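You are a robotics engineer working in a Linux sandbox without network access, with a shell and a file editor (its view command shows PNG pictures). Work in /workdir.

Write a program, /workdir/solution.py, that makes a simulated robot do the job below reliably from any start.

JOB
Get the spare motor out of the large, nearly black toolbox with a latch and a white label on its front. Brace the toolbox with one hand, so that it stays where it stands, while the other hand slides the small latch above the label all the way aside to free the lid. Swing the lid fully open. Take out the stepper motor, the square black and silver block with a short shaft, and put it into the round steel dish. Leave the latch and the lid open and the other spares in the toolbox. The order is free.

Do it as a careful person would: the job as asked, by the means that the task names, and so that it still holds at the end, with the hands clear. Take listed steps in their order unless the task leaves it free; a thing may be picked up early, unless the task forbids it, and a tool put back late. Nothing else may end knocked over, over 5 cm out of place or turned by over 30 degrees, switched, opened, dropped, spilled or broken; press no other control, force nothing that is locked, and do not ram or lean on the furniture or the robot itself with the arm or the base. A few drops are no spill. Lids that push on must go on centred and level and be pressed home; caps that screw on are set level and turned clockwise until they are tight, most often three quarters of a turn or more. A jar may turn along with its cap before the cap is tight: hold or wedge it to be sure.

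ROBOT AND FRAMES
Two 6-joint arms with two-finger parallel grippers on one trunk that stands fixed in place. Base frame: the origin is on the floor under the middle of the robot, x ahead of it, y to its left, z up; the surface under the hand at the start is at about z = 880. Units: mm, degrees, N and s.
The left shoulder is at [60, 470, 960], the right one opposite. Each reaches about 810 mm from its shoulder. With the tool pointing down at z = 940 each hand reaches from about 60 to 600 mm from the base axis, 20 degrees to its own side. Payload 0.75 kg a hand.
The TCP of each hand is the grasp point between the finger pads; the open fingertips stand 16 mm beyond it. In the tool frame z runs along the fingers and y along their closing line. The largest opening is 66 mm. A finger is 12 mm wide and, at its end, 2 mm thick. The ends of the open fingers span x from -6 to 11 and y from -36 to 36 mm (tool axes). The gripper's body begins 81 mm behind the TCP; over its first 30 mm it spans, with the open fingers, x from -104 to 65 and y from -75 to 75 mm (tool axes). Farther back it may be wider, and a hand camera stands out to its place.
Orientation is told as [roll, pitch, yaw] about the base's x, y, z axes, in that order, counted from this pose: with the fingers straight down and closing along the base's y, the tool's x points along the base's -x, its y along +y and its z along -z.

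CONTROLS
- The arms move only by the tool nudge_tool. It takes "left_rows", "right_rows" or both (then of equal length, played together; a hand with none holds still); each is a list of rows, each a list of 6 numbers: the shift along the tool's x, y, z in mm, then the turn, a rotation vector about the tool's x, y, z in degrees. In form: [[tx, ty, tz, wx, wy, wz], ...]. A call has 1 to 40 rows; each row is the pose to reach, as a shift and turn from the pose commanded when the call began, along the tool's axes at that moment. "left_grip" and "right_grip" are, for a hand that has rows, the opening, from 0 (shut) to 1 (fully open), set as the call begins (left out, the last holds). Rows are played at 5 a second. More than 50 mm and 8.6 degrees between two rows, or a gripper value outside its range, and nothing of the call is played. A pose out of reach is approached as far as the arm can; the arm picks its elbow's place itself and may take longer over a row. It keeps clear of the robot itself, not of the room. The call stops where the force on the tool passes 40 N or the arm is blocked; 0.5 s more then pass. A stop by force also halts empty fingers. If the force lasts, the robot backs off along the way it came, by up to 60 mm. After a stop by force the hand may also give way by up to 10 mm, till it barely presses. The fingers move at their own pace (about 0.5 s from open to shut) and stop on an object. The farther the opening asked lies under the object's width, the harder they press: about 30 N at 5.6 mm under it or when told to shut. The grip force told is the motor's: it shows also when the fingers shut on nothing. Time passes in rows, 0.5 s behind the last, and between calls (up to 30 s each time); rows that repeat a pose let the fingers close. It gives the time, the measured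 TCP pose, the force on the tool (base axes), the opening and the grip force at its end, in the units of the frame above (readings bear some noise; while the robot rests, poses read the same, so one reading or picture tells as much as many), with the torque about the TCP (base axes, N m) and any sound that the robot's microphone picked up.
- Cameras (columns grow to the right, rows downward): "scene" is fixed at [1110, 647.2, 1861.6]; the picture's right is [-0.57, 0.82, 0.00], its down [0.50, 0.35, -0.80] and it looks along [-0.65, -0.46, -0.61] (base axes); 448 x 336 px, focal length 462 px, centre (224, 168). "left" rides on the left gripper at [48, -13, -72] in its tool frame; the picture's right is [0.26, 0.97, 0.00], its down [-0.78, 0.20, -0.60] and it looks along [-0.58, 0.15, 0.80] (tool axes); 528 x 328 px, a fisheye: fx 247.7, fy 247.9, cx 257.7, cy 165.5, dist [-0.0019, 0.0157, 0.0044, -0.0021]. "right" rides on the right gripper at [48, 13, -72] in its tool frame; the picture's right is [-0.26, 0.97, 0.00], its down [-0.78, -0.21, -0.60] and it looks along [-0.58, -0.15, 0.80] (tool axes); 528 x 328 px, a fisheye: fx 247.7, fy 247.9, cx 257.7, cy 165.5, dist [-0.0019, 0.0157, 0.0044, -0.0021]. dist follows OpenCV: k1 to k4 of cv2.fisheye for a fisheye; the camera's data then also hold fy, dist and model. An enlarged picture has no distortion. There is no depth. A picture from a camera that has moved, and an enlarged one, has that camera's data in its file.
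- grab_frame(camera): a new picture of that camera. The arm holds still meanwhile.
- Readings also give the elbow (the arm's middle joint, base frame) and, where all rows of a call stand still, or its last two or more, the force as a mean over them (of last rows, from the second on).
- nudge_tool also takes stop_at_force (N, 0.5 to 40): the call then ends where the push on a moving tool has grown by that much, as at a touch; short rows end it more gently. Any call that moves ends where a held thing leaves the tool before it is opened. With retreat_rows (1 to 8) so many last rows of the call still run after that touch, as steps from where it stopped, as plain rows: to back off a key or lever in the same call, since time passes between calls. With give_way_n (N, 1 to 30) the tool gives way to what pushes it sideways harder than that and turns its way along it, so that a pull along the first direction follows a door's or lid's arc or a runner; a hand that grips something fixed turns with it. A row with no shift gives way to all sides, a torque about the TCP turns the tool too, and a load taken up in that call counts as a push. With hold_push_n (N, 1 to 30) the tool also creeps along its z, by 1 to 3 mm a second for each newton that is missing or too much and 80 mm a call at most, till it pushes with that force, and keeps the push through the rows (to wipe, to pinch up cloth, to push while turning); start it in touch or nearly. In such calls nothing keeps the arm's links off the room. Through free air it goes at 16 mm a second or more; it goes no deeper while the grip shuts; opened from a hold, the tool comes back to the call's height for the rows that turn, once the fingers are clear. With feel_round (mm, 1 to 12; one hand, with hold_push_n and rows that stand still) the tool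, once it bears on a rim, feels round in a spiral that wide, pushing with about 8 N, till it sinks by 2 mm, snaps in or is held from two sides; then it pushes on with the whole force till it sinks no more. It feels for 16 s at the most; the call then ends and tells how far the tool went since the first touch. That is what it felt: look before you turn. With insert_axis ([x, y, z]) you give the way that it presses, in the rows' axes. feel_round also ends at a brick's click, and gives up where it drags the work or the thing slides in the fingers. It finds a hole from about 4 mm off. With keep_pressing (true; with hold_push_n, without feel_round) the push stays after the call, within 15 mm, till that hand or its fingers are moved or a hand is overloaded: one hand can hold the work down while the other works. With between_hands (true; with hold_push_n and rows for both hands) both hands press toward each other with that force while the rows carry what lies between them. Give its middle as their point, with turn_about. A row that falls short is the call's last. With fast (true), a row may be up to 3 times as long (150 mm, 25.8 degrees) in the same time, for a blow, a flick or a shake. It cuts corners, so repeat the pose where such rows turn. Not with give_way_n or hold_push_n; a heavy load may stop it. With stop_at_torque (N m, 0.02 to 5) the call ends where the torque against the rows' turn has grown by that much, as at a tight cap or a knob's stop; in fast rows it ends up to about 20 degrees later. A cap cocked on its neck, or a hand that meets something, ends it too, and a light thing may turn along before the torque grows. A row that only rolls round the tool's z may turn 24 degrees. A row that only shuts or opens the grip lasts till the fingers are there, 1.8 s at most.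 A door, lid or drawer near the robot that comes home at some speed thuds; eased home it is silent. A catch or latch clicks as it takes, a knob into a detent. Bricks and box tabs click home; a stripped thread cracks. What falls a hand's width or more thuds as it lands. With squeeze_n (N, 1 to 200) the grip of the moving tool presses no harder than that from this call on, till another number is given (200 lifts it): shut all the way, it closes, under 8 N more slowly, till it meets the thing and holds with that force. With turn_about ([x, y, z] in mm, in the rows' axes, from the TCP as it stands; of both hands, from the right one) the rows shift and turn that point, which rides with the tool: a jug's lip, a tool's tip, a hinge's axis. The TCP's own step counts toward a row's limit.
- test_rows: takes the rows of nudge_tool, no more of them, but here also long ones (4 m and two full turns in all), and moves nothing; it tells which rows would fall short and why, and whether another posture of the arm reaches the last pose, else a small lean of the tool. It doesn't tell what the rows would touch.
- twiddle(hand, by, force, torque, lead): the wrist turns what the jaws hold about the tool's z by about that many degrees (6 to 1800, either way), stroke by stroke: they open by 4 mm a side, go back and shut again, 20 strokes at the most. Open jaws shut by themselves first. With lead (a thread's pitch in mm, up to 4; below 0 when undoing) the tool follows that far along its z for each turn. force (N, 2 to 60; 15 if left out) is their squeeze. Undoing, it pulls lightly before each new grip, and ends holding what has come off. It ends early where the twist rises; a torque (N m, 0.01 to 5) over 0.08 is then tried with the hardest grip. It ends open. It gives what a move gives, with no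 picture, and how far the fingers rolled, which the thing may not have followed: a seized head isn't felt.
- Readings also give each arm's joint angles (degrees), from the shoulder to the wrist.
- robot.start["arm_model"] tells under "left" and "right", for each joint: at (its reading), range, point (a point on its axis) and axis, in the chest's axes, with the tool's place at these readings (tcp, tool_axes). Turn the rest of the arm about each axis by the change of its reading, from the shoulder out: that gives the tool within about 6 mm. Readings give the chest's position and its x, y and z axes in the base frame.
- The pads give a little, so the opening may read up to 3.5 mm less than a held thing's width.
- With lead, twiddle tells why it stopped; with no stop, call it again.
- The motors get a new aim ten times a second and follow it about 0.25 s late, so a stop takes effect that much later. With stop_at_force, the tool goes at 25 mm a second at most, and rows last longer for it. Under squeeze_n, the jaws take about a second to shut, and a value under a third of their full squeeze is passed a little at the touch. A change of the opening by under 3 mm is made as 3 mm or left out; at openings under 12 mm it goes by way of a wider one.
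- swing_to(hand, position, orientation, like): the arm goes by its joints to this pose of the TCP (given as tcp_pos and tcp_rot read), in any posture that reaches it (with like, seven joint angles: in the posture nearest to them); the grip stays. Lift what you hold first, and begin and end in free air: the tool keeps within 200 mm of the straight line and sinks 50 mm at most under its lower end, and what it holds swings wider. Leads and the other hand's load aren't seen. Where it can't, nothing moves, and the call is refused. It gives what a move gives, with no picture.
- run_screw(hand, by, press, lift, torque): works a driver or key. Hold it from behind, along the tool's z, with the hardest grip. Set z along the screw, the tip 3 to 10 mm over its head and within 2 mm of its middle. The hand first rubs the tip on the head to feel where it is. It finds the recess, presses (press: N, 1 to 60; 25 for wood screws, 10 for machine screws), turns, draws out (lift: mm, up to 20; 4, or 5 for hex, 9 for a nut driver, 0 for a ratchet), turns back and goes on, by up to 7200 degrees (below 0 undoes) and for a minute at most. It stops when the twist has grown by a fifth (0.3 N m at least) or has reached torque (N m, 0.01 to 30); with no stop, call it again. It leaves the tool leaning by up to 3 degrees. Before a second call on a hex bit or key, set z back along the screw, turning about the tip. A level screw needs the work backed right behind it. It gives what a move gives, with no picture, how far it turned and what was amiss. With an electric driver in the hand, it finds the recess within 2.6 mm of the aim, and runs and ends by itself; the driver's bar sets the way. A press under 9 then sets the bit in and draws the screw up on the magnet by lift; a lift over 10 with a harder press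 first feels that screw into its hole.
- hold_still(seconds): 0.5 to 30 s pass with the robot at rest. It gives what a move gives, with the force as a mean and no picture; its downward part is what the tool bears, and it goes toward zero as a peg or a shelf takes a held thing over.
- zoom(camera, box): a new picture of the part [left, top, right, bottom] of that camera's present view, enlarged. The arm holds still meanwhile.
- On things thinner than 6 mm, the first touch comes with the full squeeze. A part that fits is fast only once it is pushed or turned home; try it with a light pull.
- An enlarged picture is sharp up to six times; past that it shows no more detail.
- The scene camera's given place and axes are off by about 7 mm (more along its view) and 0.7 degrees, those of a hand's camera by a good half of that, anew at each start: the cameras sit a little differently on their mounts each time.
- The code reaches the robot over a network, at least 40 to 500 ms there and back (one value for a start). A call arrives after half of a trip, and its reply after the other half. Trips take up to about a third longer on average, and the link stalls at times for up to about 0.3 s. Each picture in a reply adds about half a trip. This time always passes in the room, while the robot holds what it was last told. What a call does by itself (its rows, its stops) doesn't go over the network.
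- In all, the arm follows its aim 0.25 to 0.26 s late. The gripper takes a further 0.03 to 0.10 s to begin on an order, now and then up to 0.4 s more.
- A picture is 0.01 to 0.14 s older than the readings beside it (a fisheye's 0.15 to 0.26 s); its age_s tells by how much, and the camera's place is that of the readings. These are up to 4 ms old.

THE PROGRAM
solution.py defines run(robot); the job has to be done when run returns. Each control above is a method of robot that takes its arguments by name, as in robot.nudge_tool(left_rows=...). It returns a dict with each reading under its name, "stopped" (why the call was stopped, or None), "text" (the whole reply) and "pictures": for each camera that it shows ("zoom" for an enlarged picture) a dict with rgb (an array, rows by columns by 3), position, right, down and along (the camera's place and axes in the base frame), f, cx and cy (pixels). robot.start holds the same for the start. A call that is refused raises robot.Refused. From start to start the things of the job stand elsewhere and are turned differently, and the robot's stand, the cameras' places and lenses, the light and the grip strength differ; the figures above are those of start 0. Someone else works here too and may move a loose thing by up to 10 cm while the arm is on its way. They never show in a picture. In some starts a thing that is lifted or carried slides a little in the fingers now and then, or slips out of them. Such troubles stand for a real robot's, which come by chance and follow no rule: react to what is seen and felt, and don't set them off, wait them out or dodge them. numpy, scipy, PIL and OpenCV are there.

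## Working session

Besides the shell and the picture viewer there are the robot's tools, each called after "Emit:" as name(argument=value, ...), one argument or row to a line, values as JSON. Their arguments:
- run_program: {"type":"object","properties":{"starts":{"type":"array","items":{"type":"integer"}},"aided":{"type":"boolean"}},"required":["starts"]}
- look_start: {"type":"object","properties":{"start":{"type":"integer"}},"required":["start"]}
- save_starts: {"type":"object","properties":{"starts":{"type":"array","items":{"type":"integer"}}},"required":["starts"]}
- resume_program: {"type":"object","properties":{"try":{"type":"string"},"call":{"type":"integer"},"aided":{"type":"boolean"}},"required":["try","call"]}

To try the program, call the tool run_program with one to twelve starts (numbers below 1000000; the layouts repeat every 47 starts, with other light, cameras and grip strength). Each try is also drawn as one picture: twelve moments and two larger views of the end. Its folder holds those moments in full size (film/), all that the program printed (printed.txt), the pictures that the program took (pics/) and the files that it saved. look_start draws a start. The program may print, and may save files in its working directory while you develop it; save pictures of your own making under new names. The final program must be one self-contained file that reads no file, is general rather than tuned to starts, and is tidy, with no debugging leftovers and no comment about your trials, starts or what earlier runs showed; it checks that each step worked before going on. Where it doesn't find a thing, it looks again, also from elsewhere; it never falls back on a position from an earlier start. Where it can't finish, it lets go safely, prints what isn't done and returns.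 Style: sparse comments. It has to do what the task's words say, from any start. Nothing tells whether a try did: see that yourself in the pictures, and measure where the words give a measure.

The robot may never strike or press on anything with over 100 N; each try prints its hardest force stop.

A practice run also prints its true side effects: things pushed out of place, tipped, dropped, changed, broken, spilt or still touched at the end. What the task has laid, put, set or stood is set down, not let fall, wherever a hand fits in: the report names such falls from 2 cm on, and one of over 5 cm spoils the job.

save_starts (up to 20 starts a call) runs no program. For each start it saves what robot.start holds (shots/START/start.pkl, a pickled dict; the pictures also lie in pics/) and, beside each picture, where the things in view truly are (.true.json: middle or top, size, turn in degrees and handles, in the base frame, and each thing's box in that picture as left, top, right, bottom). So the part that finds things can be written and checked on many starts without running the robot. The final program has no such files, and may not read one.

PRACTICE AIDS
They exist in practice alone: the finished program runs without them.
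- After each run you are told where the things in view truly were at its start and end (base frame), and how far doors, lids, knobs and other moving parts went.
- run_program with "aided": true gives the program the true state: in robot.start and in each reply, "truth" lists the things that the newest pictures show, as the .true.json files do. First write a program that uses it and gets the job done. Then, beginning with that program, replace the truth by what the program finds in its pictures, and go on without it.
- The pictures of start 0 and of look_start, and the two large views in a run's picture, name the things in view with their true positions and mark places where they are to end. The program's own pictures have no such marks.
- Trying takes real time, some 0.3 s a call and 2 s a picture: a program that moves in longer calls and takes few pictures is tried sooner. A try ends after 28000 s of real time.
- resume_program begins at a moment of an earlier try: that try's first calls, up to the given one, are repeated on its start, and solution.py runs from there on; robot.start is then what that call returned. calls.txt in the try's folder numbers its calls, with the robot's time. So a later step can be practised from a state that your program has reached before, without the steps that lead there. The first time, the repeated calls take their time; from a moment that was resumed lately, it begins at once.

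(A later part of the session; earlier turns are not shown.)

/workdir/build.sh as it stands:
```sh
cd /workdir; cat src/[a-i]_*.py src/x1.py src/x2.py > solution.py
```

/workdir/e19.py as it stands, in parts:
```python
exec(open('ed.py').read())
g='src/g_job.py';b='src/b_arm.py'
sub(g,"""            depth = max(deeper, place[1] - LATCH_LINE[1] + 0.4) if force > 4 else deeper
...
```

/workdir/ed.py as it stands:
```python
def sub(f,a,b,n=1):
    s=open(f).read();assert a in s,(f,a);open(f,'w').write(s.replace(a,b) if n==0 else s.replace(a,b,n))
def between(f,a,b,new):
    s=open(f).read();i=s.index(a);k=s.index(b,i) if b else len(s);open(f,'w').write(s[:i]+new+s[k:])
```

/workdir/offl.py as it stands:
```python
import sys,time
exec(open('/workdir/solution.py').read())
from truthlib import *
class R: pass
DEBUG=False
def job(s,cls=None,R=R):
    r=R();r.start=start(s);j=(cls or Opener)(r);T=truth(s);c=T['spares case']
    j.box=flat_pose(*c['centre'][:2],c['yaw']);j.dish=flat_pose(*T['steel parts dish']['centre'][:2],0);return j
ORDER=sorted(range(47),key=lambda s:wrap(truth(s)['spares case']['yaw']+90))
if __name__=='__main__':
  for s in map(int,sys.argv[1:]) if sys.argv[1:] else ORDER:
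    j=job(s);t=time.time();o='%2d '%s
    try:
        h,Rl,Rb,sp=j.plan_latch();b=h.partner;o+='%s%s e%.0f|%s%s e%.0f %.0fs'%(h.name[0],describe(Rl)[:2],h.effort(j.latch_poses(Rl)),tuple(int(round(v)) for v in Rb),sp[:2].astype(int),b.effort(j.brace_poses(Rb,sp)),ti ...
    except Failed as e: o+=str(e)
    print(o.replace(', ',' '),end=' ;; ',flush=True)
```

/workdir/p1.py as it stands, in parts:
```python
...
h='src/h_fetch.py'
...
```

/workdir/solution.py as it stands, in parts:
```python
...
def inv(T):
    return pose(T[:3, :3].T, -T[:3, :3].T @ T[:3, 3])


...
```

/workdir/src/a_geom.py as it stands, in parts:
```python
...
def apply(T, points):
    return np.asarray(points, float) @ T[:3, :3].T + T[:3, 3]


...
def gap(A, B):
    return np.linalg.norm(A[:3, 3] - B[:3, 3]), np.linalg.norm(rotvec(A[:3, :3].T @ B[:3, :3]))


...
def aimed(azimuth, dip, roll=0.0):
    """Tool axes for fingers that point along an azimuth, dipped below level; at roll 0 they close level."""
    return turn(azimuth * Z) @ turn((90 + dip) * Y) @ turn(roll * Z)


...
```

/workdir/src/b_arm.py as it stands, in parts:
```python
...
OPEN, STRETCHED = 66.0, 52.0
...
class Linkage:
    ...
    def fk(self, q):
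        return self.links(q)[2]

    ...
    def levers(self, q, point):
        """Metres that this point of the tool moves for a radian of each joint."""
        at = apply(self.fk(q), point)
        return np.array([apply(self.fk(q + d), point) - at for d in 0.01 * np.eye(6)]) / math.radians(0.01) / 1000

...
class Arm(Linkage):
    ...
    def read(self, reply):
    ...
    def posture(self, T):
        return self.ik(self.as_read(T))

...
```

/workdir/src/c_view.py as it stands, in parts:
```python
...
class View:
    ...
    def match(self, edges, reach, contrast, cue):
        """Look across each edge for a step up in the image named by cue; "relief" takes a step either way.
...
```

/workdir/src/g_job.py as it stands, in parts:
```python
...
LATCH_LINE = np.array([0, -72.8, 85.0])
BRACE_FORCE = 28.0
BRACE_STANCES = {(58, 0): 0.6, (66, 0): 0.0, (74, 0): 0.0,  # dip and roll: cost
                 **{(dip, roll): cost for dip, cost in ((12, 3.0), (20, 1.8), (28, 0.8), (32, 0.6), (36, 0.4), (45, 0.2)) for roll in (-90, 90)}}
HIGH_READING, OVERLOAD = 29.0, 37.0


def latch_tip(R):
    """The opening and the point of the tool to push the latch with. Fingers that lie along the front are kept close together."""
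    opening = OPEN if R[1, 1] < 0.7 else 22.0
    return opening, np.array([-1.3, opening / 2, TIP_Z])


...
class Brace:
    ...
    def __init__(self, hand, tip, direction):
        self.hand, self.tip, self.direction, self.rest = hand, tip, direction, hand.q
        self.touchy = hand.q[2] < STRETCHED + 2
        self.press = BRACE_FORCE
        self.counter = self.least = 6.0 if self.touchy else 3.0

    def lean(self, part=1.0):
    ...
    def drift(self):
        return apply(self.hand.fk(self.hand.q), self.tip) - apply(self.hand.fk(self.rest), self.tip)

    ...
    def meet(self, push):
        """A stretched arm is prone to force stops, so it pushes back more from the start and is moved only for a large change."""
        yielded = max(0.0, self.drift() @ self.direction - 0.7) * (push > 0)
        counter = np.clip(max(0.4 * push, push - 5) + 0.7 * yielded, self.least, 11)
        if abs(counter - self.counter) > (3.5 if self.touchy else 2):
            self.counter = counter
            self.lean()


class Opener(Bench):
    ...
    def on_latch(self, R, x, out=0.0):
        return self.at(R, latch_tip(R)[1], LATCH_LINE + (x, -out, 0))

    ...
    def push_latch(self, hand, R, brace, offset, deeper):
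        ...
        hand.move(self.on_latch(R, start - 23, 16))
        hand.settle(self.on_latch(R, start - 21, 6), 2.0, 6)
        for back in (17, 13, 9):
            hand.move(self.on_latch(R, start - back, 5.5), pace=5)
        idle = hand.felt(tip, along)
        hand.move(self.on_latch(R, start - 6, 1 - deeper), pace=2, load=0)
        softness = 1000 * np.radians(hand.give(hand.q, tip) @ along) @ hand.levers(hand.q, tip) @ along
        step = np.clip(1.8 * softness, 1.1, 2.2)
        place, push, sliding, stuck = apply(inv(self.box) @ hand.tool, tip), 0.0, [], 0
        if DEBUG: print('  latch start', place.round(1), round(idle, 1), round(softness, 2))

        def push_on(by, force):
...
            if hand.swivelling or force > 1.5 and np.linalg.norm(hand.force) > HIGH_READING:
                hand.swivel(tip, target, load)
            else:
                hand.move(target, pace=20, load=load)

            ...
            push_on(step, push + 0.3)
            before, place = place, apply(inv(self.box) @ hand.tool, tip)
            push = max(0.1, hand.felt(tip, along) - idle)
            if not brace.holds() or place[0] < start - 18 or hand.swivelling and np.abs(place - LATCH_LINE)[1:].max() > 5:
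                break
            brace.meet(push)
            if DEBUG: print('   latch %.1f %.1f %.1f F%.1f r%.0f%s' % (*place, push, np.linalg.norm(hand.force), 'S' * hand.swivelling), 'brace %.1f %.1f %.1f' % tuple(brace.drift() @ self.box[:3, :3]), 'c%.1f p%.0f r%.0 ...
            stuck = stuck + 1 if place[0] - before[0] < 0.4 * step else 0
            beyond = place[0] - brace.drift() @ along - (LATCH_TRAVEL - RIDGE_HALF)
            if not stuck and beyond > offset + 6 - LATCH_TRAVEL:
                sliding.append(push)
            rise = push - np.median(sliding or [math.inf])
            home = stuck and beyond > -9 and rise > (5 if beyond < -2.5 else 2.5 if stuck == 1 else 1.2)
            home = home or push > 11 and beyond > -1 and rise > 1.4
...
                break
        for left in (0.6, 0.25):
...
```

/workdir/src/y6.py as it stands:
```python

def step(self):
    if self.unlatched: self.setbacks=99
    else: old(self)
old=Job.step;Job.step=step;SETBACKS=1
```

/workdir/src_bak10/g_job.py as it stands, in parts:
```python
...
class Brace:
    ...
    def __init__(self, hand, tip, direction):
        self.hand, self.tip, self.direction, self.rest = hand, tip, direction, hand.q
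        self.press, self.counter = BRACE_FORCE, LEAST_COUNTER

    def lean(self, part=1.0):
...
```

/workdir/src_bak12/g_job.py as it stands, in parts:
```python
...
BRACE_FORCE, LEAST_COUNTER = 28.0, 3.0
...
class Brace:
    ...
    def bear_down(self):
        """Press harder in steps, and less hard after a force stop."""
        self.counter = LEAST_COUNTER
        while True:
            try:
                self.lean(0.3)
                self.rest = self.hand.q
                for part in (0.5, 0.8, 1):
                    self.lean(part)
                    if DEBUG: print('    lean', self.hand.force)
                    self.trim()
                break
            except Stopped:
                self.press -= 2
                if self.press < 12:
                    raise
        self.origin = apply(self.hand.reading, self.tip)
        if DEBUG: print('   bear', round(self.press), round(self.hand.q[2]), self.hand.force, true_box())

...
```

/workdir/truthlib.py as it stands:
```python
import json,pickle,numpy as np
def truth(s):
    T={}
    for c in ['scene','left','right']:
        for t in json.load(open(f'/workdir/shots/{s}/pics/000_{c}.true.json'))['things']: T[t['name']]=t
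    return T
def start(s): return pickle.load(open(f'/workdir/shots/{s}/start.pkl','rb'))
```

```bash
cd /workdir && cat > t72.py <<'E'
exec(open('offl.py').read().split("if __name__")[0])
import re
P={}
for x in open('o2.txt').read().split(';;'):
    m=re.match(r'\s*(\d+) ([lr])\((\d+) (\d+)\)',x)
    if m: P[int(m[1])]=(m[2],int(m[3]),int(m[4]))
light=np.array([1,0,0,1,1,0])
for s,(n,az,dip) in P.items():
    j=job(s);h=j.right if n=='r' else j.left;Rl=aimed(az,dip);tip=latch_tip(Rl)[1];q=q0=h.posture(j.on_latch(Rl,-2))
    mx=0
    for x in np.arange(-1,25):
        lev=1000*np.radians(h.levers(q,tip))*light[:,None]
        st=lev@np.linalg.solve(lev.T@lev+0.1*np.eye(3),apply(j.on_latch(Rl,x),tip)-apply(h.fk(q),tip));q=q+st;mx=max(mx,abs(st).max())
        if x==-1: first=abs(st).max();sv=np.linalg.svd(lev)[1]
    full=h.posture(j.on_latch(Rl,24))-q0
    print('%2d %s%d/%d q4,5=%4.0f %3.0f sv%.1f first %.2f max %.2f err %.1f turn %.0f heavy %.1f %.1f'%(s,n,az,dip,q0[3],q0[4],sv[-1],first,mx,np.linalg.norm(apply(j.on_latch(Rl,24),tip)-apply(h.fk(q),tip)),gap(h.fk(q),h.fk(q0))[1],full[1],full[2]))
E
python3 t72.py
```

```text
21 l78/37 q4,5=  57  69 sv2.2 first 0.25 max 0.25 err 0.0 turn 7 heavy -4.2 6.9
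39 l71/37 q4,5=  57  71 sv2.3 first 0.22 max 0.23 err 0.0 turn 6 heavy -4.0 6.1
41 l78/37 q4,5=  66  53 sv1.6 first 0.24 max 0.25 err 0.0 turn 6 heavy -3.4 4.4
20 l78/31 q4,5=  82  37 sv1.2 first 0.22 max 0.23 err 0.0 turn 6 heavy -2.1 3.0
27 l71/37 q4,5=  68  41 sv1.1 first 0.17 max 0.18 err 0.0 turn 5 heavy -2.0 2.8
42 l71/31 q4,5=  83  34 sv1.1 first 0.14 max 0.14 err 0.0 turn 5 heavy -1.4 2.0
40 l57/31 q4,5=  84  37 sv1.1 first 0.11 max 0.13 err 0.0 turn 2 heavy -0.6 0.9
17 l64/31 q4,5=  80  34 sv1.0 first 0.08 max 0.09 err 0.0 turn 3 heavy -0.8 1.3
24 l85/44 q4,5= -24  32 sv0.6 first 0.18 max 0.44 err 0.1 turn 9 heavy 2.2 -3.7
19 l85/25 q4,5= -98  28 sv1.4 first 0.20 max 0.28 err 0.0 turn 8 heavy 2.5 -4.2
 7 l85/25 q4,5=-106  28 sv1.2 first 0.21 max 0.37 err 0.1 turn 9 heavy 2.4 -3.7
34 l78/44 q4,5= -22  30 sv0.5 first 0.27 max 0.91 err 0.4 turn 16 heavy 2.4 -4.0
15 l78/31 q4,5= -72  38 sv1.9 first 0.26 max 0.33 err 0.0 turn 7 heavy 3.7 -6.3
22 l78/31 q4,5= -68  42 sv2.0 first 0.27 max 0.32 err 0.0 turn 7 heavy 4.2 -7.4
10 l71/25 q4,5= -71  36 sv1.8 first 0.31 max 0.41 err 0.0 turn 9 heavy 5.3 -9.9
 5 l71/31 q4,5= -57  37 sv1.6 first 0.30 max 0.39 err 0.0 turn 10 heavy 5.4 -10.1
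30 r78/37 q4,5= -54  77 sv2.4 first 0.23 max 0.24 err 0.0 turn 7 heavy -4.3 5.8
 8 r78/37 q4,5= -56  74 sv2.4 first 0.25 max 0.25 err 0.0 turn 7 heavy -4.5 7.4
 9 r85/31 q4,5= -70  59 sv2.0 first 0.27 max 0.27 err 0.0 turn 7 heavy -3.8 5.9
23 r78/37 q4,5= -58  69 sv2.2 first 0.25 max 0.25 err 0.0 turn 7 heavy -4.1 6.1
12 r85/37 q4,5= -57  72 sv2.3 first 0.27 max 0.27 err 0.0 turn 7 heavy -4.3 6.6
36 r78/37 q4,5= -63  61 sv1.8 first 0.24 max 0.24 err 0.0 turn 7 heavy -4.1 4.7
 0 r78/37 q4,5= -65  50 sv1.5 first 0.24 max 0.25 err 0.0 turn 6 heavy -3.2 4.3
 4 r78/37 q4,5= -64  57 sv1.8 first 0.24 max 0.25 err 0.0 turn 7 heavy -3.7 4.7
28 r78/37 q4,5= -69  47 sv1.3 first 0.24 max 0.24 err 0.0 turn 6 heavy -3.3 3.5
16 r78/37 q4,5= -68  51 sv1.3 first 0.24 max 0.24 err 0.0 turn 7 heavy -4.0 3.5
35 r78/31 q4,5= -73  55 sv1.9 first 0.23 max 0.24 err 0.0 turn 7 heavy -3.3 4.9
14 r78/37 q4,5= -69  37 sv1.0 first 0.23 max 0.24 err 0.0 turn 6 heavy -2.2 3.0
11 r71/37 q4,5= -71  44 sv1.2 first 0.17 max 0.18 err 0.0 turn 6 heavy -2.7 2.7
13 r71/37 q4,5= -70  43 sv1.2 first 0.17 max 0.18 err 0.0 turn 5 heavy -2.4 2.7
46 r71/37 q4,5= -64  33 sv0.7 first 0.13 max 0.14 err 0.0 turn 4 heavy -1.2 1.8
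44 r71/44 q4,5= -48  34 sv0.5 first 0.12 max 0.16 err 0.0 turn 4 heavy -1.1 1.5
18 r64/37 q4,5= -65  34 sv0.8 first 0.08 max 0.10 err 0.0 turn 3 heavy -0.8 1.2
29 r71/37 q4,5= -72  38 sv1.0 first 0.16 max 0.17 err 0.0 turn 5 heavy -2.0 2.3
33 r57/31 q4,5= -89  34 sv1.0 first 0.14 max 0.17 err 0.0 turn 2 heavy -0.4 0.5
37 r71/37 q4,5= -70  34 sv0.9 first 0.15 max 0.15 err 0.0 turn 5 heavy -1.5 2.0
 6 r85/44 q4,5=  37  20 sv0.5 first 0.15 max 0.53 err 0.2 turn 10 heavy 1.8 -2.2
26 r85/44 q4,5=  32  23 sv0.5 first 0.17 max 0.52 err 0.2 turn 10 heavy 1.7 -2.5
 3 r85/44 q4,5=  33  26 sv0.6 first 0.17 max 0.46 err 0.1 turn 10 heavy 2.0 -3.0
31 r85/44 q4,5=  47  29 sv1.0 first 0.19 max 0.26 err 0.1 turn 7 heavy 2.6 -3.6
32 r85/37 q4,5=  70  35 sv1.6 first 0.21 max 0.28 err 0.0 turn 7 heavy 3.2 -4.4
 1 r71/31 q4,5=  72  50 sv2.3 first 0.28 max 0.33 err 0.0 turn 8 heavy 4.3 -7.1
45 r78/37 q4,5=  63  47 sv2.1 first 0.26 max 0.31 err 0.0 turn 7 heavy 4.1 -6.3
25 r78/37 q4,5=  60  60 sv2.5 first 0.25 max 0.29 err 0.0 turn 7 heavy 4.6 -7.5
 2 r78/37 q4,5=  57  68 sv2.7 first 0.26 max 0.28 err 0.0 turn 7 heavy 5.3 -9.2
38 r43/25 q4,5=  69  45 sv1.9 first 0.42 max 0.56 err 0.1 turn 10 heavy 7.0 -13.3
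```

```bash
cd /workdir && cat > e20.py <<'E'
exec(open('ed.py').read())
g='src/g_job.py';b='src/b_arm.py'
sub(g,"if hand.swivelling or force > 1.5 and np.linalg.norm(hand.force) > HIGH_READING:","if hand.swivelling or force > 2:")
sub(g,"HIGH_READING, OVERLOAD = 29.0, 37.0\n","")
sub(g,"BRACE_FORCE = 28.0","BRACE_FORCE, LEAST_COUNTER, OVERLOAD = 28.0, 5.0, 37.0")
sub(g,"""        self.touchy = hand.q[2] < STRETCHED + 2
        self.press = BRACE_FORCE
        self.counter = self.least = 6.0 if self.touchy else 3.0
""","""        self.press, self.counter = BRACE_FORCE, LEAST_COUNTER
""")
sub(g,"self.counter = self.least\n","self.counter = LEAST_COUNTER\n")
sub(g,"so it pushes back more from the start and is moved only for a large change","so it is moved only for a large change")
sub(g,"np.clip(max(0.4 * push, push - 5) + 0.7 * yielded, self.least, 11)","np.clip(0.7 * (push + yielded), LEAST_COUNTER, 10)")
sub(g,"(3.5 if self.touchy else 2)","(3.5 if self.hand.q[2] < STRETCHED + 2 else 2)")
sub(g,"place, push, sliding, stuck = apply(inv(self.box) @ hand.tool, tip), 0.0, [], 0","place, drift, push, sliding, stuck = apply(inv(self.box) @ hand.tool, tip), brace.drift(), 0.0, [], 0")
sub(g,"place[0] - brace.drift() @ along - (","place[0] - max(0.0, (brace.drift() - drift) @ along) - (")
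E
python3 e20.py && sh build.sh && sed -n '/    def push_latch/,/    def work_latch/p' src/g_job.py; cat src/y6.py >> solution.py
```

```text
    def push_latch(self, hand, R, brace, offset, deeper):
        """Push the thumb ridge in short steps, harder as needed, until the latch is at its end; the bracing hand pushes back."""
        along, start, tip = self.box[:3, 0], offset - RIDGE_HALF, latch_tip(R)[1]
        hand.move(self.on_latch(R, start - 23, 16))
        hand.settle(self.on_latch(R, start - 21, 6), 2.0, 6)
        for back in (17, 13, 9):
            hand.move(self.on_latch(R, start - back, 5.5), pace=5)
        idle = hand.felt(tip, along)
        hand.move(self.on_latch(R, start - 6, 1 - deeper), pace=2, load=0)
        softness = 1000 * np.radians(hand.give(hand.q, tip) @ along) @ hand.levers(hand.q, tip) @ along
        step = np.clip(1.8 * softness, 1.1, 2.2)
        place, drift, push, sliding, stuck = apply(inv(self.box) @ hand.tool, tip), brace.drift(), 0.0, [], 0
        if DEBUG: print('  latch start', place.round(1), round(idle, 1), round(softness, 2))

        def push_on(by, force):
            target, load = self.on_latch(R, place[0] + by, -deeper), hand.give(hand.q, tip) @ along * force
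            if hand.swivelling or force > 2:
                hand.swivel(tip, target, load)
            else:
                hand.move(target, pace=20, load=load)

        for _ in range(70):
            push_on(step, push + 0.3)
            before, place = place, apply(inv(self.box) @ hand.tool, tip)
            push = max(0.1, hand.felt(tip, along) - idle)
            if not brace.holds() or place[0] < start - 18 or hand.swivelling and np.abs(place - LATCH_LINE)[1:].max() > 5:
                break
            brace.meet(push)
            if DEBUG: print('   latch %.1f %.1f %.1f F%.1f r%.0f%s' % (*place, push, np.linalg.norm(hand.force), 'S' * hand.swivelling), 'brace %.1f %.1f %.1f' % tuple(brace.drift() @ self.box[:3, :3]), 'c%.1f p%.0f r%.0f' % (brace.counter, brace.press, np.linalg.norm(brace.hand.force)), true_box())
            stuck = stuck + 1 if place[0] - before[0] < 0.4 * step else 0
            beyond = place[0] - max(0.0, (brace.drift() - drift) @ along) - (LATCH_TRAVEL - RIDGE_HALF)
            if not stuck and beyond > offset + 6 - LATCH_TRAVEL:
                sliding.append(push)
            rise = push - np.median(sliding or [math.inf])
            home = stuck and beyond > -9 and rise > (5 if beyond < -2.5 else 2.5 if stuck == 1 else 1.2)
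            home = home or push > 11 and beyond > -1 and rise > 1.4
            if home or beyond > 6 or push > 26 or hand.swivelling and np.linalg.norm(hand.force) > OVERLOAD:
                break
        for left in (0.6, 0.25):
            push_on(-1, push * left)
            brace.meet(push * left * (left > 0.5))

    def work_latch(self, hand, R, brace):
```

Emit:
run_program(
  starts=[189,508,146,145,477,478,491,502,509,504],
  aided=true,
)

```text
start 189: the program ran to its end; ended at 360 s after 314 calls; force stops 5, the hardest at 40 N; side effects: none; picture: runs/056_start189/film.png
truly, at the start (base frame, mm): spares case middle [512.0, -112.0, 924.0], turned 0.0 degrees; spares case latch middle [512.0, -183.0, 965.0], slid to 0.0 (shut 0.0, open 26.0); spares case lid middle [512.0, -110.0, 977.0], turned to -0.0 degrees (shut 0.0, open 96.0); steel parts dish middle [473.0, 213.0, 901.0], turned -2.0 degrees; glass wash jar middle [540.0, 470.0, 925.0], turned -90.0 degrees; wire brush middle [540.0, 690.0, 900.0], turned -87.0 degrees; frame corner middle [607.0, 300.0, 889.0], turned -90.0 degrees; empty spool middle [655.0, 535.0, 903.0], turned -82.0 degrees
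truly, at the end (base frame, mm): spares case middle [526.0, -83.0, 924.0], turned 21.0 degrees; spares case latch middle [574.0, -141.0, 965.0], slid to 24.5 (shut 0.0, open 26.0); spares case lid middle [525.0, -81.0, 977.0], turned to -0.0 degrees (shut 0.0, open 96.0); steel parts dish middle [473.0, 213.0, 901.0], turned -2.0 degrees; glass wash jar middle [540.0, 470.0, 925.0], turned -90.0 degrees; wire brush middle [540.0, 690.0, 900.0], turned -87.0 degrees; frame corner middle [607.0, 300.0, 889.0], turned -90.0 degrees; empty spool middle [655.0, 535.0, 903.0], turned -82.0 degrees
truly, parts that move: spares case latch slides from 0 (shut) to 26 (open) mm: 0 at the start, 0 to 24.5 on the way, 24.5 at the end; spares case lid turns from 0 (shut) to 96 (open) degrees: -0 at the start, -0 to -0 on the way, -0 at the end; frame corner screw turns from 0 (shut) to 1440 (open) degrees: 0 at the start, 0 to 0 on the way, 0 at the end; printer door turns from 0 (shut) to 100 (open) degrees: 57.1 at the start, 57.1 to 57.1 on the way, 57.1 at the end; printer menu dial turns from 0 (shut) to 240 (open) degrees: 0 at the start, 0 to 0 on the way, 0 at the end; side camera turns from -40 (shut) to 40 (open) degrees: -0 at the start, -0 to -0 on the way, -0 at the end; filament dryer dial turns from 0 (shut) to 180 (open) degrees: 0 at the start, 0 to 0 on the way, 0 at the end; left belt tension knob turns from 0 (shut) to 180 (open) degrees: 180 at the start, 180 to 180 on the way, 180 at the end
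Setback: the latch is not all the way aside|Not done: the lid is not fully open; the motor is not in the dish

start 508: the program ran to its end; ended at 164 s after 138 calls; force stops 1, the hardest at 40 N; side effects: none; picture: runs/056_start508/film.png
truly, at the start (base frame, mm): spares case middle [561.0, 20.0, 924.0], turned 30.0 degrees; spares case latch middle [597.0, -41.0, 965.0], slid to 0.0 (shut 0.0, open 26.0); spares case lid middle [560.0, 22.0, 977.0], turned to -0.0 degrees (shut 0.0, open 96.0); steel parts dish middle [298.0, 104.0, 901.0], turned -8.0 degrees; glass wash jar middle [540.0, 470.0, 925.0], turned -90.0 degrees; frame corner middle [506.0, 300.0, 889.0], turned -90.0 degrees; wire brush middle [540.0, 690.0, 900.0], turned -87.0 degrees; empty spool middle [655.0, 535.0, 903.0], turned -82.0 degrees
truly, at the end (base frame, mm): spares case middle [564.0, 21.0, 924.0], turned 31.0 degrees; spares case latch middle [622.0, -26.0, 965.0], slid to 25.4 (shut 0.0, open 26.0); spares case lid middle [562.0, 24.0, 977.0], turned to -0.0 degrees (shut 0.0, open 96.0); steel parts dish middle [298.0, 104.0, 901.0], turned -8.0 degrees; glass wash jar middle [540.0, 470.0, 925.0], turned -90.0 degrees; frame corner middle [506.0, 300.0, 889.0], turned -90.0 degrees; wire brush middle [540.0, 690.0, 900.0], turned -87.0 degrees; empty spool middle [655.0, 535.0, 903.0], turned -82.0 degrees
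truly, parts that move: spares case latch slides from 0 (shut) to 26 (open) mm: 0 at the start, 0 to 25.4 on the way, 25.4 at the end; spares case lid turns from 0 (shut) to 96 (open) degrees: -0 at the start, -0 to -0 on the way, -0 at the end; frame corner screw turns from 0 (shut) to 1440 (open) degrees: 0 at the start, 0 to 0 on the way, 0 at the end; printer menu dial turns from 0 (shut) to 240 (open) degrees: 0 at the start, 0 to 0 on the way, 0 at the end; printer door turns from 0 (shut) to 100 (open) degrees: 57.1 at the start, 57.1 to 57.1 on the way, 57.1 at the end; filament dryer dial turns from 0 (shut) to 180 (open) degrees: 0 at the start, 0 to 0 on the way, 0 at the end
Not done: the lid is not fully open; the motor is not in the dish

start 146: the program ran to its end; ended at 85 s after 68 calls; force stops 0; side effects: none; picture: runs/056_start146/film.png
truly, at the start (base frame, mm): spares case middle [541.0, -82.0, 924.0], turned -99.0 degrees; spares case latch middle [471.0, -71.0, 965.0], slid to 0.0 (shut 0.0, open 26.0); spares case lid middle [544.0, -82.0, 977.0], turned to -0.0 degrees (shut 0.0, open 96.0); steel parts dish middle [418.0, 209.0, 901.0], turned -64.0 degrees; glass wash jar middle [590.0, 470.0, 925.0], turned -90.0 degrees; wire brush middle [590.0, 690.0, 900.0], turned -87.0 degrees
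truly, at the end (base frame, mm): spares case middle [542.0, -85.0, 924.0], turned -97.0 degrees; spares case latch middle [469.0, -102.0, 965.0], slid to 26.0 (shut 0.0, open 26.0); spares case lid middle [545.0, -85.0, 977.0], turned to -0.0 degrees (shut 0.0, open 96.0); steel parts dish middle [418.0, 209.0, 901.0], turned -64.0 degrees; glass wash jar middle [590.0, 470.0, 925.0], turned -90.0 degrees; wire brush middle [590.0, 690.0, 900.0], turned -87.0 degrees; frame corner screw middle [630.0, 322.0, 902.0], turned to 0.0 degrees (shut 0.0, open 1440.0)
truly, parts that move: spares case latch slides from 0 (shut) to 26 (open) mm: 0 at the start, 0 to 26 on the way, 26 at the end; spares case lid turns from 0 (shut) to 96 (open) degrees: -0 at the start, -0 to -0 on the way, -0 at the end; frame corner screw turns from 0 (shut) to 1440 (open) degrees: 0 at the start, 0 to 0 on the way, 0 at the end; left belt tension knob turns from 0 (shut) to 180 (open) degrees: 180 at the start, 180 to 180 on the way, 180 at the end; printer door turns from 0 (shut) to 100 (open) degrees: 57.1 at the start, 57.1 to 57.1 on the way, 57.1 at the end; side camera turns from -40 (shut) to 40 (open) degrees: -0 at the start, -0 to -0 on the way, -0 at the end; printer menu dial turns from 0 (shut) to 240 (open) degrees: 0 at the start, 0 to 0 on the way, 0 at the end
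Not done: the lid is not fully open; the motor is not in the dish

start 145: the program ran to its end; ended at 100 s after 70 calls; force stops 0; side effects: none; picture: runs/056_start145/film.png
truly, at the start (base frame, mm): spares case middle [374.0, -75.0, 924.0], turned -72.0 degrees; spares case latch middle [307.0, -97.0, 965.0], slid to 0.0 (shut 0.0, open 26.0); spares case lid middle [376.0, -74.0, 977.0], turned to -0.0 degrees (shut 0.0, open 96.0); steel parts dish middle [329.0, 223.0, 901.0], turned -158.0 degrees; glass wash jar middle [540.0, 420.0, 925.0], turned -90.0 degrees; wire brush middle [540.0, 640.0, 900.0], turned -87.0 degrees; frame corner middle [583.0, 250.0, 889.0], turned -90.0 degrees; empty spool middle [655.0, 485.0, 903.0], turned -82.0 degrees
truly, at the end (base frame, mm): spares case middle [376.0, -74.0, 924.0], turned -71.0 degrees; spares case latch middle [317.0, -122.0, 965.0], slid to 26.0 (shut 0.0, open 26.0); spares case lid middle [378.0, -73.0, 977.0], turned to -0.0 degrees (shut 0.0, open 96.0); steel parts dish middle [329.0, 223.0, 901.0], turned -158.0 degrees; glass wash jar middle [540.0, 420.0, 925.0], turned -90.0 degrees; wire brush middle [540.0, 640.0, 900.0], turned -87.0 degrees; frame corner middle [583.0, 250.0, 889.0], turned -90.0 degrees; empty spool middle [655.0, 485.0, 903.0], turned -82.0 degrees
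truly, parts that move: spares case latch slides from 0 (shut) to 26 (open) mm: 0 at the start, 0 to 26 on the way, 26 at the end; spares case lid turns from 0 (shut) to 96 (open) degrees: -0 at the start, -0 to -0 on the way, -0 at the end; frame corner screw turns from 0 (shut) to 1440 (open) degrees: 0 at the start, 0 to 0 on the way, 0 at the end
Not done: the lid is not fully open; the motor is not in the dish

start 477: the program ran to its end; ended at 97 s after 67 calls; force stops 0; side effects: none; picture: runs/056_start477/film.png
truly, at the start (base frame, mm): spares case middle [363.0, -60.0, 924.0], turned -131.0 degrees; spares case latch middle [309.0, -13.0, 965.0], slid to 0.0 (shut 0.0, open 26.0); spares case lid middle [365.0, -61.0, 977.0], turned to -0.0 degrees (shut 0.0, open 96.0); steel parts dish middle [319.0, 266.0, 901.0], turned -38.0 degrees; glass wash jar middle [540.0, 520.0, 925.0], turned -90.0 degrees; frame corner middle [551.0, 229.0, 889.0], turned -90.0 degrees; wire brush middle [540.0, 740.0, 900.0], turned -87.0 degrees
truly, at the end (base frame, mm): spares case middle [365.0, -63.0, 924.0], turned -130.0 degrees; spares case latch middle [294.0, -37.0, 965.0], slid to 26.0 (shut 0.0, open 26.0); spares case lid middle [367.0, -65.0, 977.0], turned to -0.0 degrees (shut 0.0, open 96.0); steel parts dish middle [319.0, 266.0, 901.0], turned -38.0 degrees; glass wash jar middle [540.0, 520.0, 925.0], turned -90.0 degrees; frame corner middle [551.0, 229.0, 889.0], turned -90.0 degrees; wire brush middle [540.0, 740.0, 900.0], turned -87.0 degrees
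truly, parts that move: spares case latch slides from 0 (shut) to 26 (open) mm: 0 at the start, 0 to 26 on the way, 26 at the end; spares case lid turns from 0 (shut) to 96 (open) degrees: -0 at the start, -0 to -0 on the way, -0 at the end; frame corner screw turns from 0 (shut) to 1440 (open) degrees: -0 at the start, -0 to -0 on the way, -0 at the end
Not done: the lid is not fully open; the motor is not in the dish

start 478: the program ran to its end; ended at 145 s after 87 calls; force stops 0; side effects: spares case was pushed out of place; picture: runs/056_start478/film.png
truly, at the start (base frame, mm): spares case middle [461.0, -37.0, 924.0], turned -92.0 degrees; spares case latch middle [391.0, -35.0, 965.0], slid to 0.0 (shut 0.0, open 26.0); spares case lid middle [464.0, -37.0, 977.0], turned to -0.0 degrees (shut 0.0, open 96.0); steel parts dish middle [517.0, 283.0, 901.0], turned -165.0 degrees; glass wash jar middle [540.0, 470.0, 925.0], turned -90.0 degrees; wire brush middle [540.0, 690.0, 900.0], turned -87.0 degrees; empty spool middle [655.0, 535.0, 903.0], turned -82.0 degrees
truly, at the end (base frame, mm): spares case middle [453.0, 20.0, 924.0], turned -91.0 degrees; spares case latch middle [382.0, -4.0, 965.0], slid to 26.0 (shut 0.0, open 26.0); spares case lid middle [471.0, 20.0, 1012.0], turned to 32.4 degrees (shut 0.0, open 96.0); stepper motor middle [435.0, 103.0, 912.0], turned -85.0 degrees; steel parts dish middle [517.0, 283.0, 901.0], turned -165.0 degrees; glass wash jar middle [540.0, 470.0, 925.0], turned -90.0 degrees; wire brush middle [540.0, 690.0, 900.0], turned -87.0 degrees; empty spool middle [655.0, 535.0, 903.0], turned -82.0 degrees
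truly, parts that move: spares case latch slides from 0 (shut) to 26 (open) mm: 0 at the start, 0 to 26 on the way, 26 at the end; spares case lid turns from 0 (shut) to 96 (open) degrees: -0 at the start, -0 to 32.4 on the way, 32.4 at the end; frame corner screw turns from 0 (shut) to 1440 (open) degrees: 0 at the start, 0 to 0 on the way, 0 at the end
Setback: the bracing hand slipped|Not done: the lid is not fully open; the motor is not in the dish

start 491: the program ran to its end; ended at 85 s after 60 calls; force stops 0; side effects: none; picture: runs/056_start491/film.png
truly, at the start (base frame, mm): spares case middle [419.0, -8.0, 924.0], turned 172.0 degrees; spares case latch middle [429.0, 62.0, 965.0], slid to 0.0 (shut 0.0, open 26.0); spares case lid middle [418.0, -11.0, 977.0], turned to -0.0 degrees (shut 0.0, open 96.0); steel parts dish middle [303.0, 271.0, 901.0], turned -139.0 degrees; glass wash jar middle [540.0, 570.0, 925.0], turned -90.0 degrees; frame corner middle [551.0, 257.0, 889.0], turned -90.0 degrees
truly, at the end (base frame, mm): spares case middle [417.0, -10.0, 924.0], turned 173.0 degrees; spares case latch middle [400.0, 63.0, 965.0], slid to 26.0 (shut 0.0, open 26.0); spares case lid middle [417.0, -13.0, 977.0], turned to -0.0 degrees (shut 0.0, open 96.0); steel parts dish middle [303.0, 271.0, 901.0], turned -139.0 degrees; glass wash jar middle [540.0, 570.0, 925.0], turned -90.0 degrees; frame corner middle [551.0, 257.0, 889.0], turned -90.0 degrees
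truly, parts that move: spares case latch slides from 0 (shut) to 26 (open) mm: 0 at the start, 0 to 26 on the way, 26 at the end; spares case lid turns from 0 (shut) to 96 (open) degrees: -0 at the start, -0 to -0 on the way, -0 at the end; frame corner screw turns from 0 (shut) to 1440 (open) degrees: 0 at the start, 0 to 0 on the way, 0 at the end; filament dryer dial turns from 0 (shut) to 180 (open) degrees: 0 at the start, 0 to 0 on the way, 0 at the end; left belt tension knob turns from 0 (shut) to 180 (open) degrees: 180 at the start, 180 to 180 on the way, 180 at the end; side camera turns from -40 (shut) to 40 (open) degrees: -0 at the start, -0 to -0 on the way, -0 at the end
Not done: the lid is not fully open; the motor is not in the dish

start 502: the program ran to its end; ended at 116 s after 94 calls; force stops 1, the hardest at 40 N; side effects: none; picture: runs/056_start502/film.png
truly, at the start (base frame, mm): spares case middle [492.0, -154.0, 924.0], turned -28.0 degrees; spares case latch middle [459.0, -217.0, 965.0], slid to 0.0 (shut 0.0, open 26.0); spares case lid middle [493.0, -152.0, 977.0], turned to -0.0 degrees (shut 0.0, open 96.0); steel parts dish middle [361.0, 178.0, 901.0], turned 15.0 degrees; glass wash jar middle [540.0, 570.0, 925.0], turned -90.0 degrees; frame corner screw middle [520.0, 325.0, 902.0], turned to -0.0 degrees (shut 0.0, open 1440.0); frame corner middle [551.0, 303.0, 889.0], turned -90.0 degrees
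truly, at the end (base frame, mm): spares case middle [496.0, -152.0, 924.0], turned -24.0 degrees; spares case latch middle [491.0, -228.0, 965.0], slid to 26.0 (shut 0.0, open 26.0); spares case lid middle [497.0, -150.0, 977.0], turned to -0.0 degrees (shut 0.0, open 96.0); steel parts dish middle [361.0, 178.0, 901.0], turned 15.0 degrees; glass wash jar middle [540.0, 570.0, 925.0], turned -90.0 degrees; frame corner middle [551.0, 303.0, 889.0], turned -90.0 degrees
truly, parts that move: spares case latch slides from 0 (shut) to 26 (open) mm: 0 at the start, 0 to 26 on the way, 26 at the end; spares case lid turns from 0 (shut) to 96 (open) degrees: -0 at the start, -0 to -0 on the way, -0 at the end; frame corner screw turns from 0 (shut) to 1440 (open) degrees: -0 at the start, -0 to -0 on the way, -0 at the end; printer door turns from 0 (shut) to 100 (open) degrees: 57.1 at the start, 57.1 to 57.1 on the way, 57.1 at the end; printer menu dial turns from 0 (shut) to 240 (open) degrees: 0 at the start, 0 to 0 on the way, 0 at the end; side camera turns from -40 (shut) to 40 (open) degrees: -0 at the start, -0 to -0 on the way, -0 at the end
Not done: the lid is not fully open; the motor is not in the dish

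start 509: the program ran to its end; ended at 135 s after 87 calls; force stops 1, the hardest at 40 N; side effects: none; picture: runs/056_start509/film.png
truly, at the start (base frame, mm): spares case middle [423.0, 47.0, 924.0], turned 180.0 degrees; spares case latch middle [424.0, 118.0, 965.0], slid to 0.0 (shut 0.0, open 26.0); spares case lid middle [424.0, 44.0, 977.0], turned to -0.0 degrees (shut 0.0, open 96.0); steel parts dish middle [332.0, 311.0, 901.0], turned -142.0 degrees; frame corner middle [551.0, 350.0, 889.0], turned -90.0 degrees
truly, at the end (base frame, mm): spares case middle [417.0, 50.0, 924.0], turned -175.0 degrees; spares case latch middle [385.0, 118.0, 965.0], slid to 26.0 (shut 0.0, open 26.0); spares case lid middle [418.0, 47.0, 977.0], turned to -0.0 degrees (shut 0.0, open 96.0); steel parts dish middle [332.0, 311.0, 901.0], turned -142.0 degrees; frame corner middle [551.0, 350.0, 889.0], turned -90.0 degrees
truly, parts that move: spares case latch slides from 0 (shut) to 26 (open) mm: 0 at the start, 0 to 26 on the way, 26 at the end; spares case lid turns from 0 (shut) to 96 (open) degrees: -0 at the start, -0 to -0 on the way, -0 at the end; frame corner screw turns from 0 (shut) to 1440 (open) degrees: -0 at the start, -0 to -0 on the way, -0 at the end; filament dryer dial turns from 0 (shut) to 180 (open) degrees: 0 at the start, 0 to 0 on the way, 0 at the end
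Not done: the lid is not fully open; the motor is not in the dish

start 504: the program ran to its end; ended at 106 s after 68 calls; force stops 0; side effects: none; picture: runs/056_start504/film.png
truly, at the start (base frame, mm): spares case middle [510.0, -55.0, 924.0], turned -121.0 degrees; spares case latch middle [449.0, -19.0, 965.0], slid to 0.0 (shut 0.0, open 26.0); spares case lid middle [512.0, -56.0, 977.0], turned to -0.0 degrees (shut 0.0, open 96.0); steel parts dish middle [453.0, 342.0, 901.0], turned 154.0 degrees; glass wash jar middle [540.0, 520.0, 925.0], turned -90.0 degrees; wire brush middle [540.0, 740.0, 900.0], turned -87.0 degrees; frame corner middle [647.0, 350.0, 889.0], turned -90.0 degrees
truly, at the end (base frame, mm): spares case middle [512.0, -57.0, 924.0], turned -120.0 degrees; spares case latch middle [437.0, -43.0, 965.0], slid to 26.0 (shut 0.0, open 26.0); spares case lid middle [514.0, -58.0, 977.0], turned to -0.0 degrees (shut 0.0, open 96.0); steel parts dish middle [453.0, 342.0, 901.0], turned 154.0 degrees; glass wash jar middle [540.0, 520.0, 925.0], turned -90.0 degrees; wire brush middle [540.0, 740.0, 900.0], turned -87.0 degrees; frame corner middle [647.0, 350.0, 889.0], turned -90.0 degrees
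truly, parts that move: spares case latch slides from 0 (shut) to 26 (open) mm: 0 at the start, 0 to 26 on the way, 26 at the end; spares case lid turns from 0 (shut) to 96 (open) degrees: -0 at the start, -0 to -0 on the way, -0 at the end; frame corner screw turns from 0 (shut) to 1440 (open) degrees: -0 at the start, -0 to -0 on the way, -0 at the end; side camera turns from -40 (shut) to 40 (open) degrees: -0 at the start, -0 to -0 on the way, -0 at the end; printer door turns from 0 (shut) to 100 (open) degrees: 57.1 at the start, 57.1 to 57.1 on the way, 57.1 at the end
Not done: the lid is not fully open; the motor is not in the dish
```

```bash
cd /workdir; python3 lt.py 056
```

```text
# 056_start145 latch right (78, 37, 0) brace [ -6.  45. -90.] [-72 -42 105]
    bear(28 85 [-0.9 -3.5 22.6] [-0.3 1.2 -1.3]) [0.25 T 1 -0 0 L0.0] {n18 S17 F15 r18 b25} [26.0 T 1 2 1 L26.0]
# 056_start146 latch left (71, 31, 0) brace [169.  36.  90.] [ 50 -32 105]
    bear(28 83 [-2.1 -2.6 22.9] [ 0.3 -0.9 -1.4]) [0.5 T -2 1 0 L0.0] {n23 S19 F11 r31 b31} [26.5 T 3 1 2 L26.0]
# 056_start189 latch right (64, 31, 0) brace [-61.  32.  90.] [-72 -32 105]
    STOP-left bear(28 45 [ 11.2 -11.7 21.8] [-2.6 1.4 -6.4]) [0.25 T 0 0 0 L0.0] STOP-left STOP-left bear(25 47 [ 0.6 7.8 13.9] [-2.2 1.4 -1.5]) {n10 S6 F9 r24 b28} [0.75 T 2 6 3 L0.3] {n16 S11 F16 r21 b38} [1.0 T 6 10 8 L0.6] {n12 S8 F14 r22 b30} [1.25 T 6 14 10 L0.9] {n13 S9 F14 r22 b23} [1.5 T 13 18 14 L1.2] {n25 S23 F8 r27 b20} [1.5 T 13 20 15 L1.2] {n12 S7 F12 r24 b21} [1.75 T 14 23 17 L1.5] <the latch is not all the way aside> bear(28 42 [-5.1 18.6 20.5] [-0.1 0.1 -1.6]) [1.75 T 14 23 17 L1.5] STOP-left bear(27 43 [-6.6 20.2 18.3] [-0.5 0.2 -1.3]) {n30 S25 F20 r23 b30} [24.75 T 14 27 19 L24.1] STOP-left bear(26 43 [ 9.5 -4.4 25.1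] [-0.5 0.1 -1.8]) {n12 S7 F11 r25 b28} [25.0 T 14 29 21 L24.5]
# 056_start477 latch left (85, 25, 0) brace [205.  66.   0.] [  0 -32 105]
    bear(28 86 [ 0.2 2.2 23.7] [ 0. -0.2 -0.3]) [0.0 T -1 0 0 L0.0] {n19 S15 F12 r27 b32} [26.0 T 1 3 1 L26.0]
# 056_start478 latch right (78, 37, 0) brace [  7.  36. -90.] [-72 -42 105]
    bear(28 85 [-3.7 -2.5 22.2] [-0.2 1.6 -2. ]) [0.0 T 0 0 0 L0.0] <the bracing hand slipped>
# 056_start491 latch left (78, 37, 0) brace [-123.   45.   90.] [-72 -42 105]
    bear(28 54 [-9.8 -3.6 20.3] [-0.4 -1.5 -0.7]) {n12 S11 F17 r21 b30} [0.0 T -0 1 0 L0.0] {n15 S14 F20 r21 b31} [25.75 T 2 2 1 L26.0]
# 056_start502 latch right (85, 37, 0) brace [-17.  28. -90.] [-72 -42 105]
    bear(28 50 [-6.2 24. 19.8] [-0.7 0.9 -0.8]) [0.0 T 0 -1 0 L0.0] STOP-left bear(27 50 [ 6.3 -2.6 19. ] [-1.1 1.5 -0.8]) {n10 S5 F10 r21 b29} [1.0 T 1 3 2 L1.1] {n20 S16 F18 r19 b22} [26.5 T 3 4 4 L26.0]
# 056_start504 latch left (85, 37, 0) brace [198.  45.  90.] [ 50 -22 105]
    bear(28 80 [ 3.1 1.9 27. ] [ 0.1 -0.7 -1.2]) [-0.25 T -1 -1 0 L0.0] {n21 S16 F4 r29 b28} [26.0 T 1 3 1 L26.0]
# 056_start508 latch right (43, 25, 0) brace [-69.  36. -90.] [ 50 -22 105]
    bear(28 43 [ 9.3 -2.4 27.6] [-0.9 1.2 -2.1]) [-0.25 T 1 -3 0 L0.0] {n34 S28 F14 r29 b29} [17.0 T 3 -1 1 L17.6] {n32 S23 F8 r31 b28} [24.75 T 3 -1 1 L25.3] STOP-right bear(27 44 [16.4 -8.5 24.5] [-1.9 1.3 -1.8]) {n4 S0 F0 r34 b29} [26.0 T 3 -1 1 L25.4]
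# 056_start509 latch left (71, 37, 0) brace [-119.   58.    0.] [ 50 -32 105]
    bear(28 57 [-7.2 0.9 20.9] [ 0. -0.1 -0. ]) [0.0 T -1 -0 -1 L0.0] STOP-right bear(27 57 [ 5.4 19.9 27. ] [-0.2 -0.3 -0.3]) {n5 S4 F8 r14 b29} [0.0 T -1 2 -1 L0.1] {n20 S19 F21 r18 b25} [26.0 T 6 -3 5 L26.0]
```

```bash
cd /workdir && sed 's/stopped in row.*stop);//' runs/056_start478/out.txt | head -60; cut -c1-170 runs/056_start478/calls.txt | sed -n 36,75p
```

```text
== survey
calib right [-2.1  0.1  3.1] [1. 1.]
calib left [ 1.  -1.7 -1.1] [1. 1.]
  sight right [0.93] [69] ([452.0, -15.0, 893.0], 88)
  sight left [0.93] [81] ([469.0, -49.0, 898.0], 93)
  label -1.0 2 lid 0
  dish right 0.59 [ 803. -398.  868.]
  dish left 0.75 [501. 273. 866.]
SURVEY box [461. -30.] -89 dish [501. 273.] lid 0
== latch
latch right (78, 37, 0) brace [  7.  36. -90.] [-72 -42 105]
  anchor right [4.1 0.1 6.8] [-1.2 -2.8  2.1] 8 4
  outline 0.67
  anchor left [ 22.9  42.2 -15. ] [-1.8  0.4 -4.1] 50 4
  brace [  7.  36. -90.] [-72 -42 105]
  anchor right [-0.3  1.2 -1.3] [-0.3  0.2  0.4] 8 4
   bear 28 85 [-3.7 -2.5 22.2] [-0.2  1.6 -2. ] T 0 0 0 L-0.0
  anchor right [ 0.1 -0.3 -0.3] [ 0.  -0.   0.1] 8 4
  offset 0.0 T 0 0 0 L0.0
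== latched
  latch start [ -7.8 -74.8  84.7] -0.5 1.28
   latch -6.0 -74.5 84.1 F1.7 r21 brace -0.3 0.1 0.0 c5.0 p28 r24 T 0 0 0 L0.0
   latch -2.6 -74.5 84.8 F2.7 r7S brace -0.3 0.2 0.0 c5.0 p28 r24 T -1 1 0 L0.0
   latch -0.9 -74.6 85.8 F4.2 r9S brace -0.3 0.2 0.0 c5.0 p28 r24 T -1 1 0 L0.0
   latch -0.6 -74.9 85.7 F7.1 r11S brace -0.3 0.2 0.0 c5.0 p28 r24 T -1 1 0 L0.0
   latch -0.3 -74.9 85.6 F9.8 r9S brace -0.2 0.1 0.0 c5.0 p28 r25 T -1 1 0 L0.1
   latch 2.6 -74.9 85.8 F11.0 r7S brace -0.5 0.2 -0.4 c7.7 p28 r24 T -0 1 0 L2.9
   latch 4.0 -74.9 85.5 F13.6 r12S brace -0.5 0.1 -0.4 c7.7 p28 r25 T -0 1 0 L4.1
   latch 8.0 -75.1 85.7 F14.9 r11S brace -1.0 -0.0 -0.6 c10.0 p28 r23 T -0 1 0 L8.3
   latch 12.3 -74.9 84.9 F15.4 r14S brace -1.2 -0.0 -0.5 c10.0 p28 r25 T -0 1 0 L12.5
   latch 16.9 -74.7 84.2 F15.4 r15S brace -1.1 -0.1 -0.5 c10.0 p28 r29 T -0 1 0 L17.2
   latch 22.5 -74.8 84.7 F15.5 r15S brace -1.1 -0.4 -0.6 c10.0 p28 r30 T -0 1 0 L22.4
   latch 26.6 -74.9 85.5 F16.6 r13S brace -1.1 -0.4 -0.6 c10.0 p28 r30 T -0 1 0 L26.0
Setback: the bracing hand slipped
== survey
  sight right [0.75] [62] ([436.0, 32.0, 918.0], 89)
  sight left [0.77] [54] ([449.0, 18.0, 919.0], 94)
  label 0.0 2 lid 0
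  dish right 0.38 [541. 272. 891.]
  dish left 0.68 [497. 271. 873.]
  outline 0.56
  outline 0.58
  outline 0.59
  outline 0.5
  outline 0.7
  anchor left [ 11.    8.6 -14.4] [ 3.8  0.2 -2.1] 20 4
  front -0.66
SURVEY box [435.  28.] -89 dish [497. 271.] lid 0
== latch
latch right (85, 37, 0) brace [  8.  45. -90.] [-72 -42 105]
  anchor right [-13.8  -1.6   5. ] [-1.1 -3.2  2.4] 15 4
  outline 0.63
  anchor left [-9.9 -4.2  0.7] [0.5 0.7 1.2] 14 4
  brace [  8.  45. -90.] [-72 -42 105]
  anchor right [-0.5  1.1 -0.7] [-0.4  0.5  0.1] 15 4
Not done: the lid is not fully open; the motor is not in the dish
36 50.5 s nudge_tool
37 51.4 s nudge_tool
38 52.2 s nudge_tool
39 53.0 s nudge_tool
40 53.9 s nudge_tool
41 54.8 s nudge_tool
42 55.6 s nudge_tool
43 56.7 s nudge_tool
44 57.6 s nudge_tool
45 58.5 s nudge_tool
46 59.5 s nudge_tool
47 60.4 s nudge_tool
48 61.3 s nudge_tool
49 62.2 s nudge_tool
50 63.0 s nudge_tool
51 63.9 s nudge_tool
52 64.8 s nudge_tool
53 65.9 s nudge_tool
54 66.7 s nudge_tool
55 69.2 s nudge_tool
56 70.4 s nudge_tool
57 72.7 s nudge_tool
58 74.7 s nudge_tool
59 80.4 s nudge_tool
60 85.0 s nudge_tool
61 88.5 s nudge_tool
62 91.5 s nudge_tool
63 91.7 s zoom
64 91.9 s zoom
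65 92.4 s zoom
66 93.0 s zoom
67 93.4 s zoom
68 93.8 s zoom
69 97.3 s nudge_tool
70 105.2 s nudge_tool
71 105.3 s zoom
72 107.0 s nudge_tool
73 107.1 s zoom
74 108.9 s nudge_tool
75 109.1 s zoom
```

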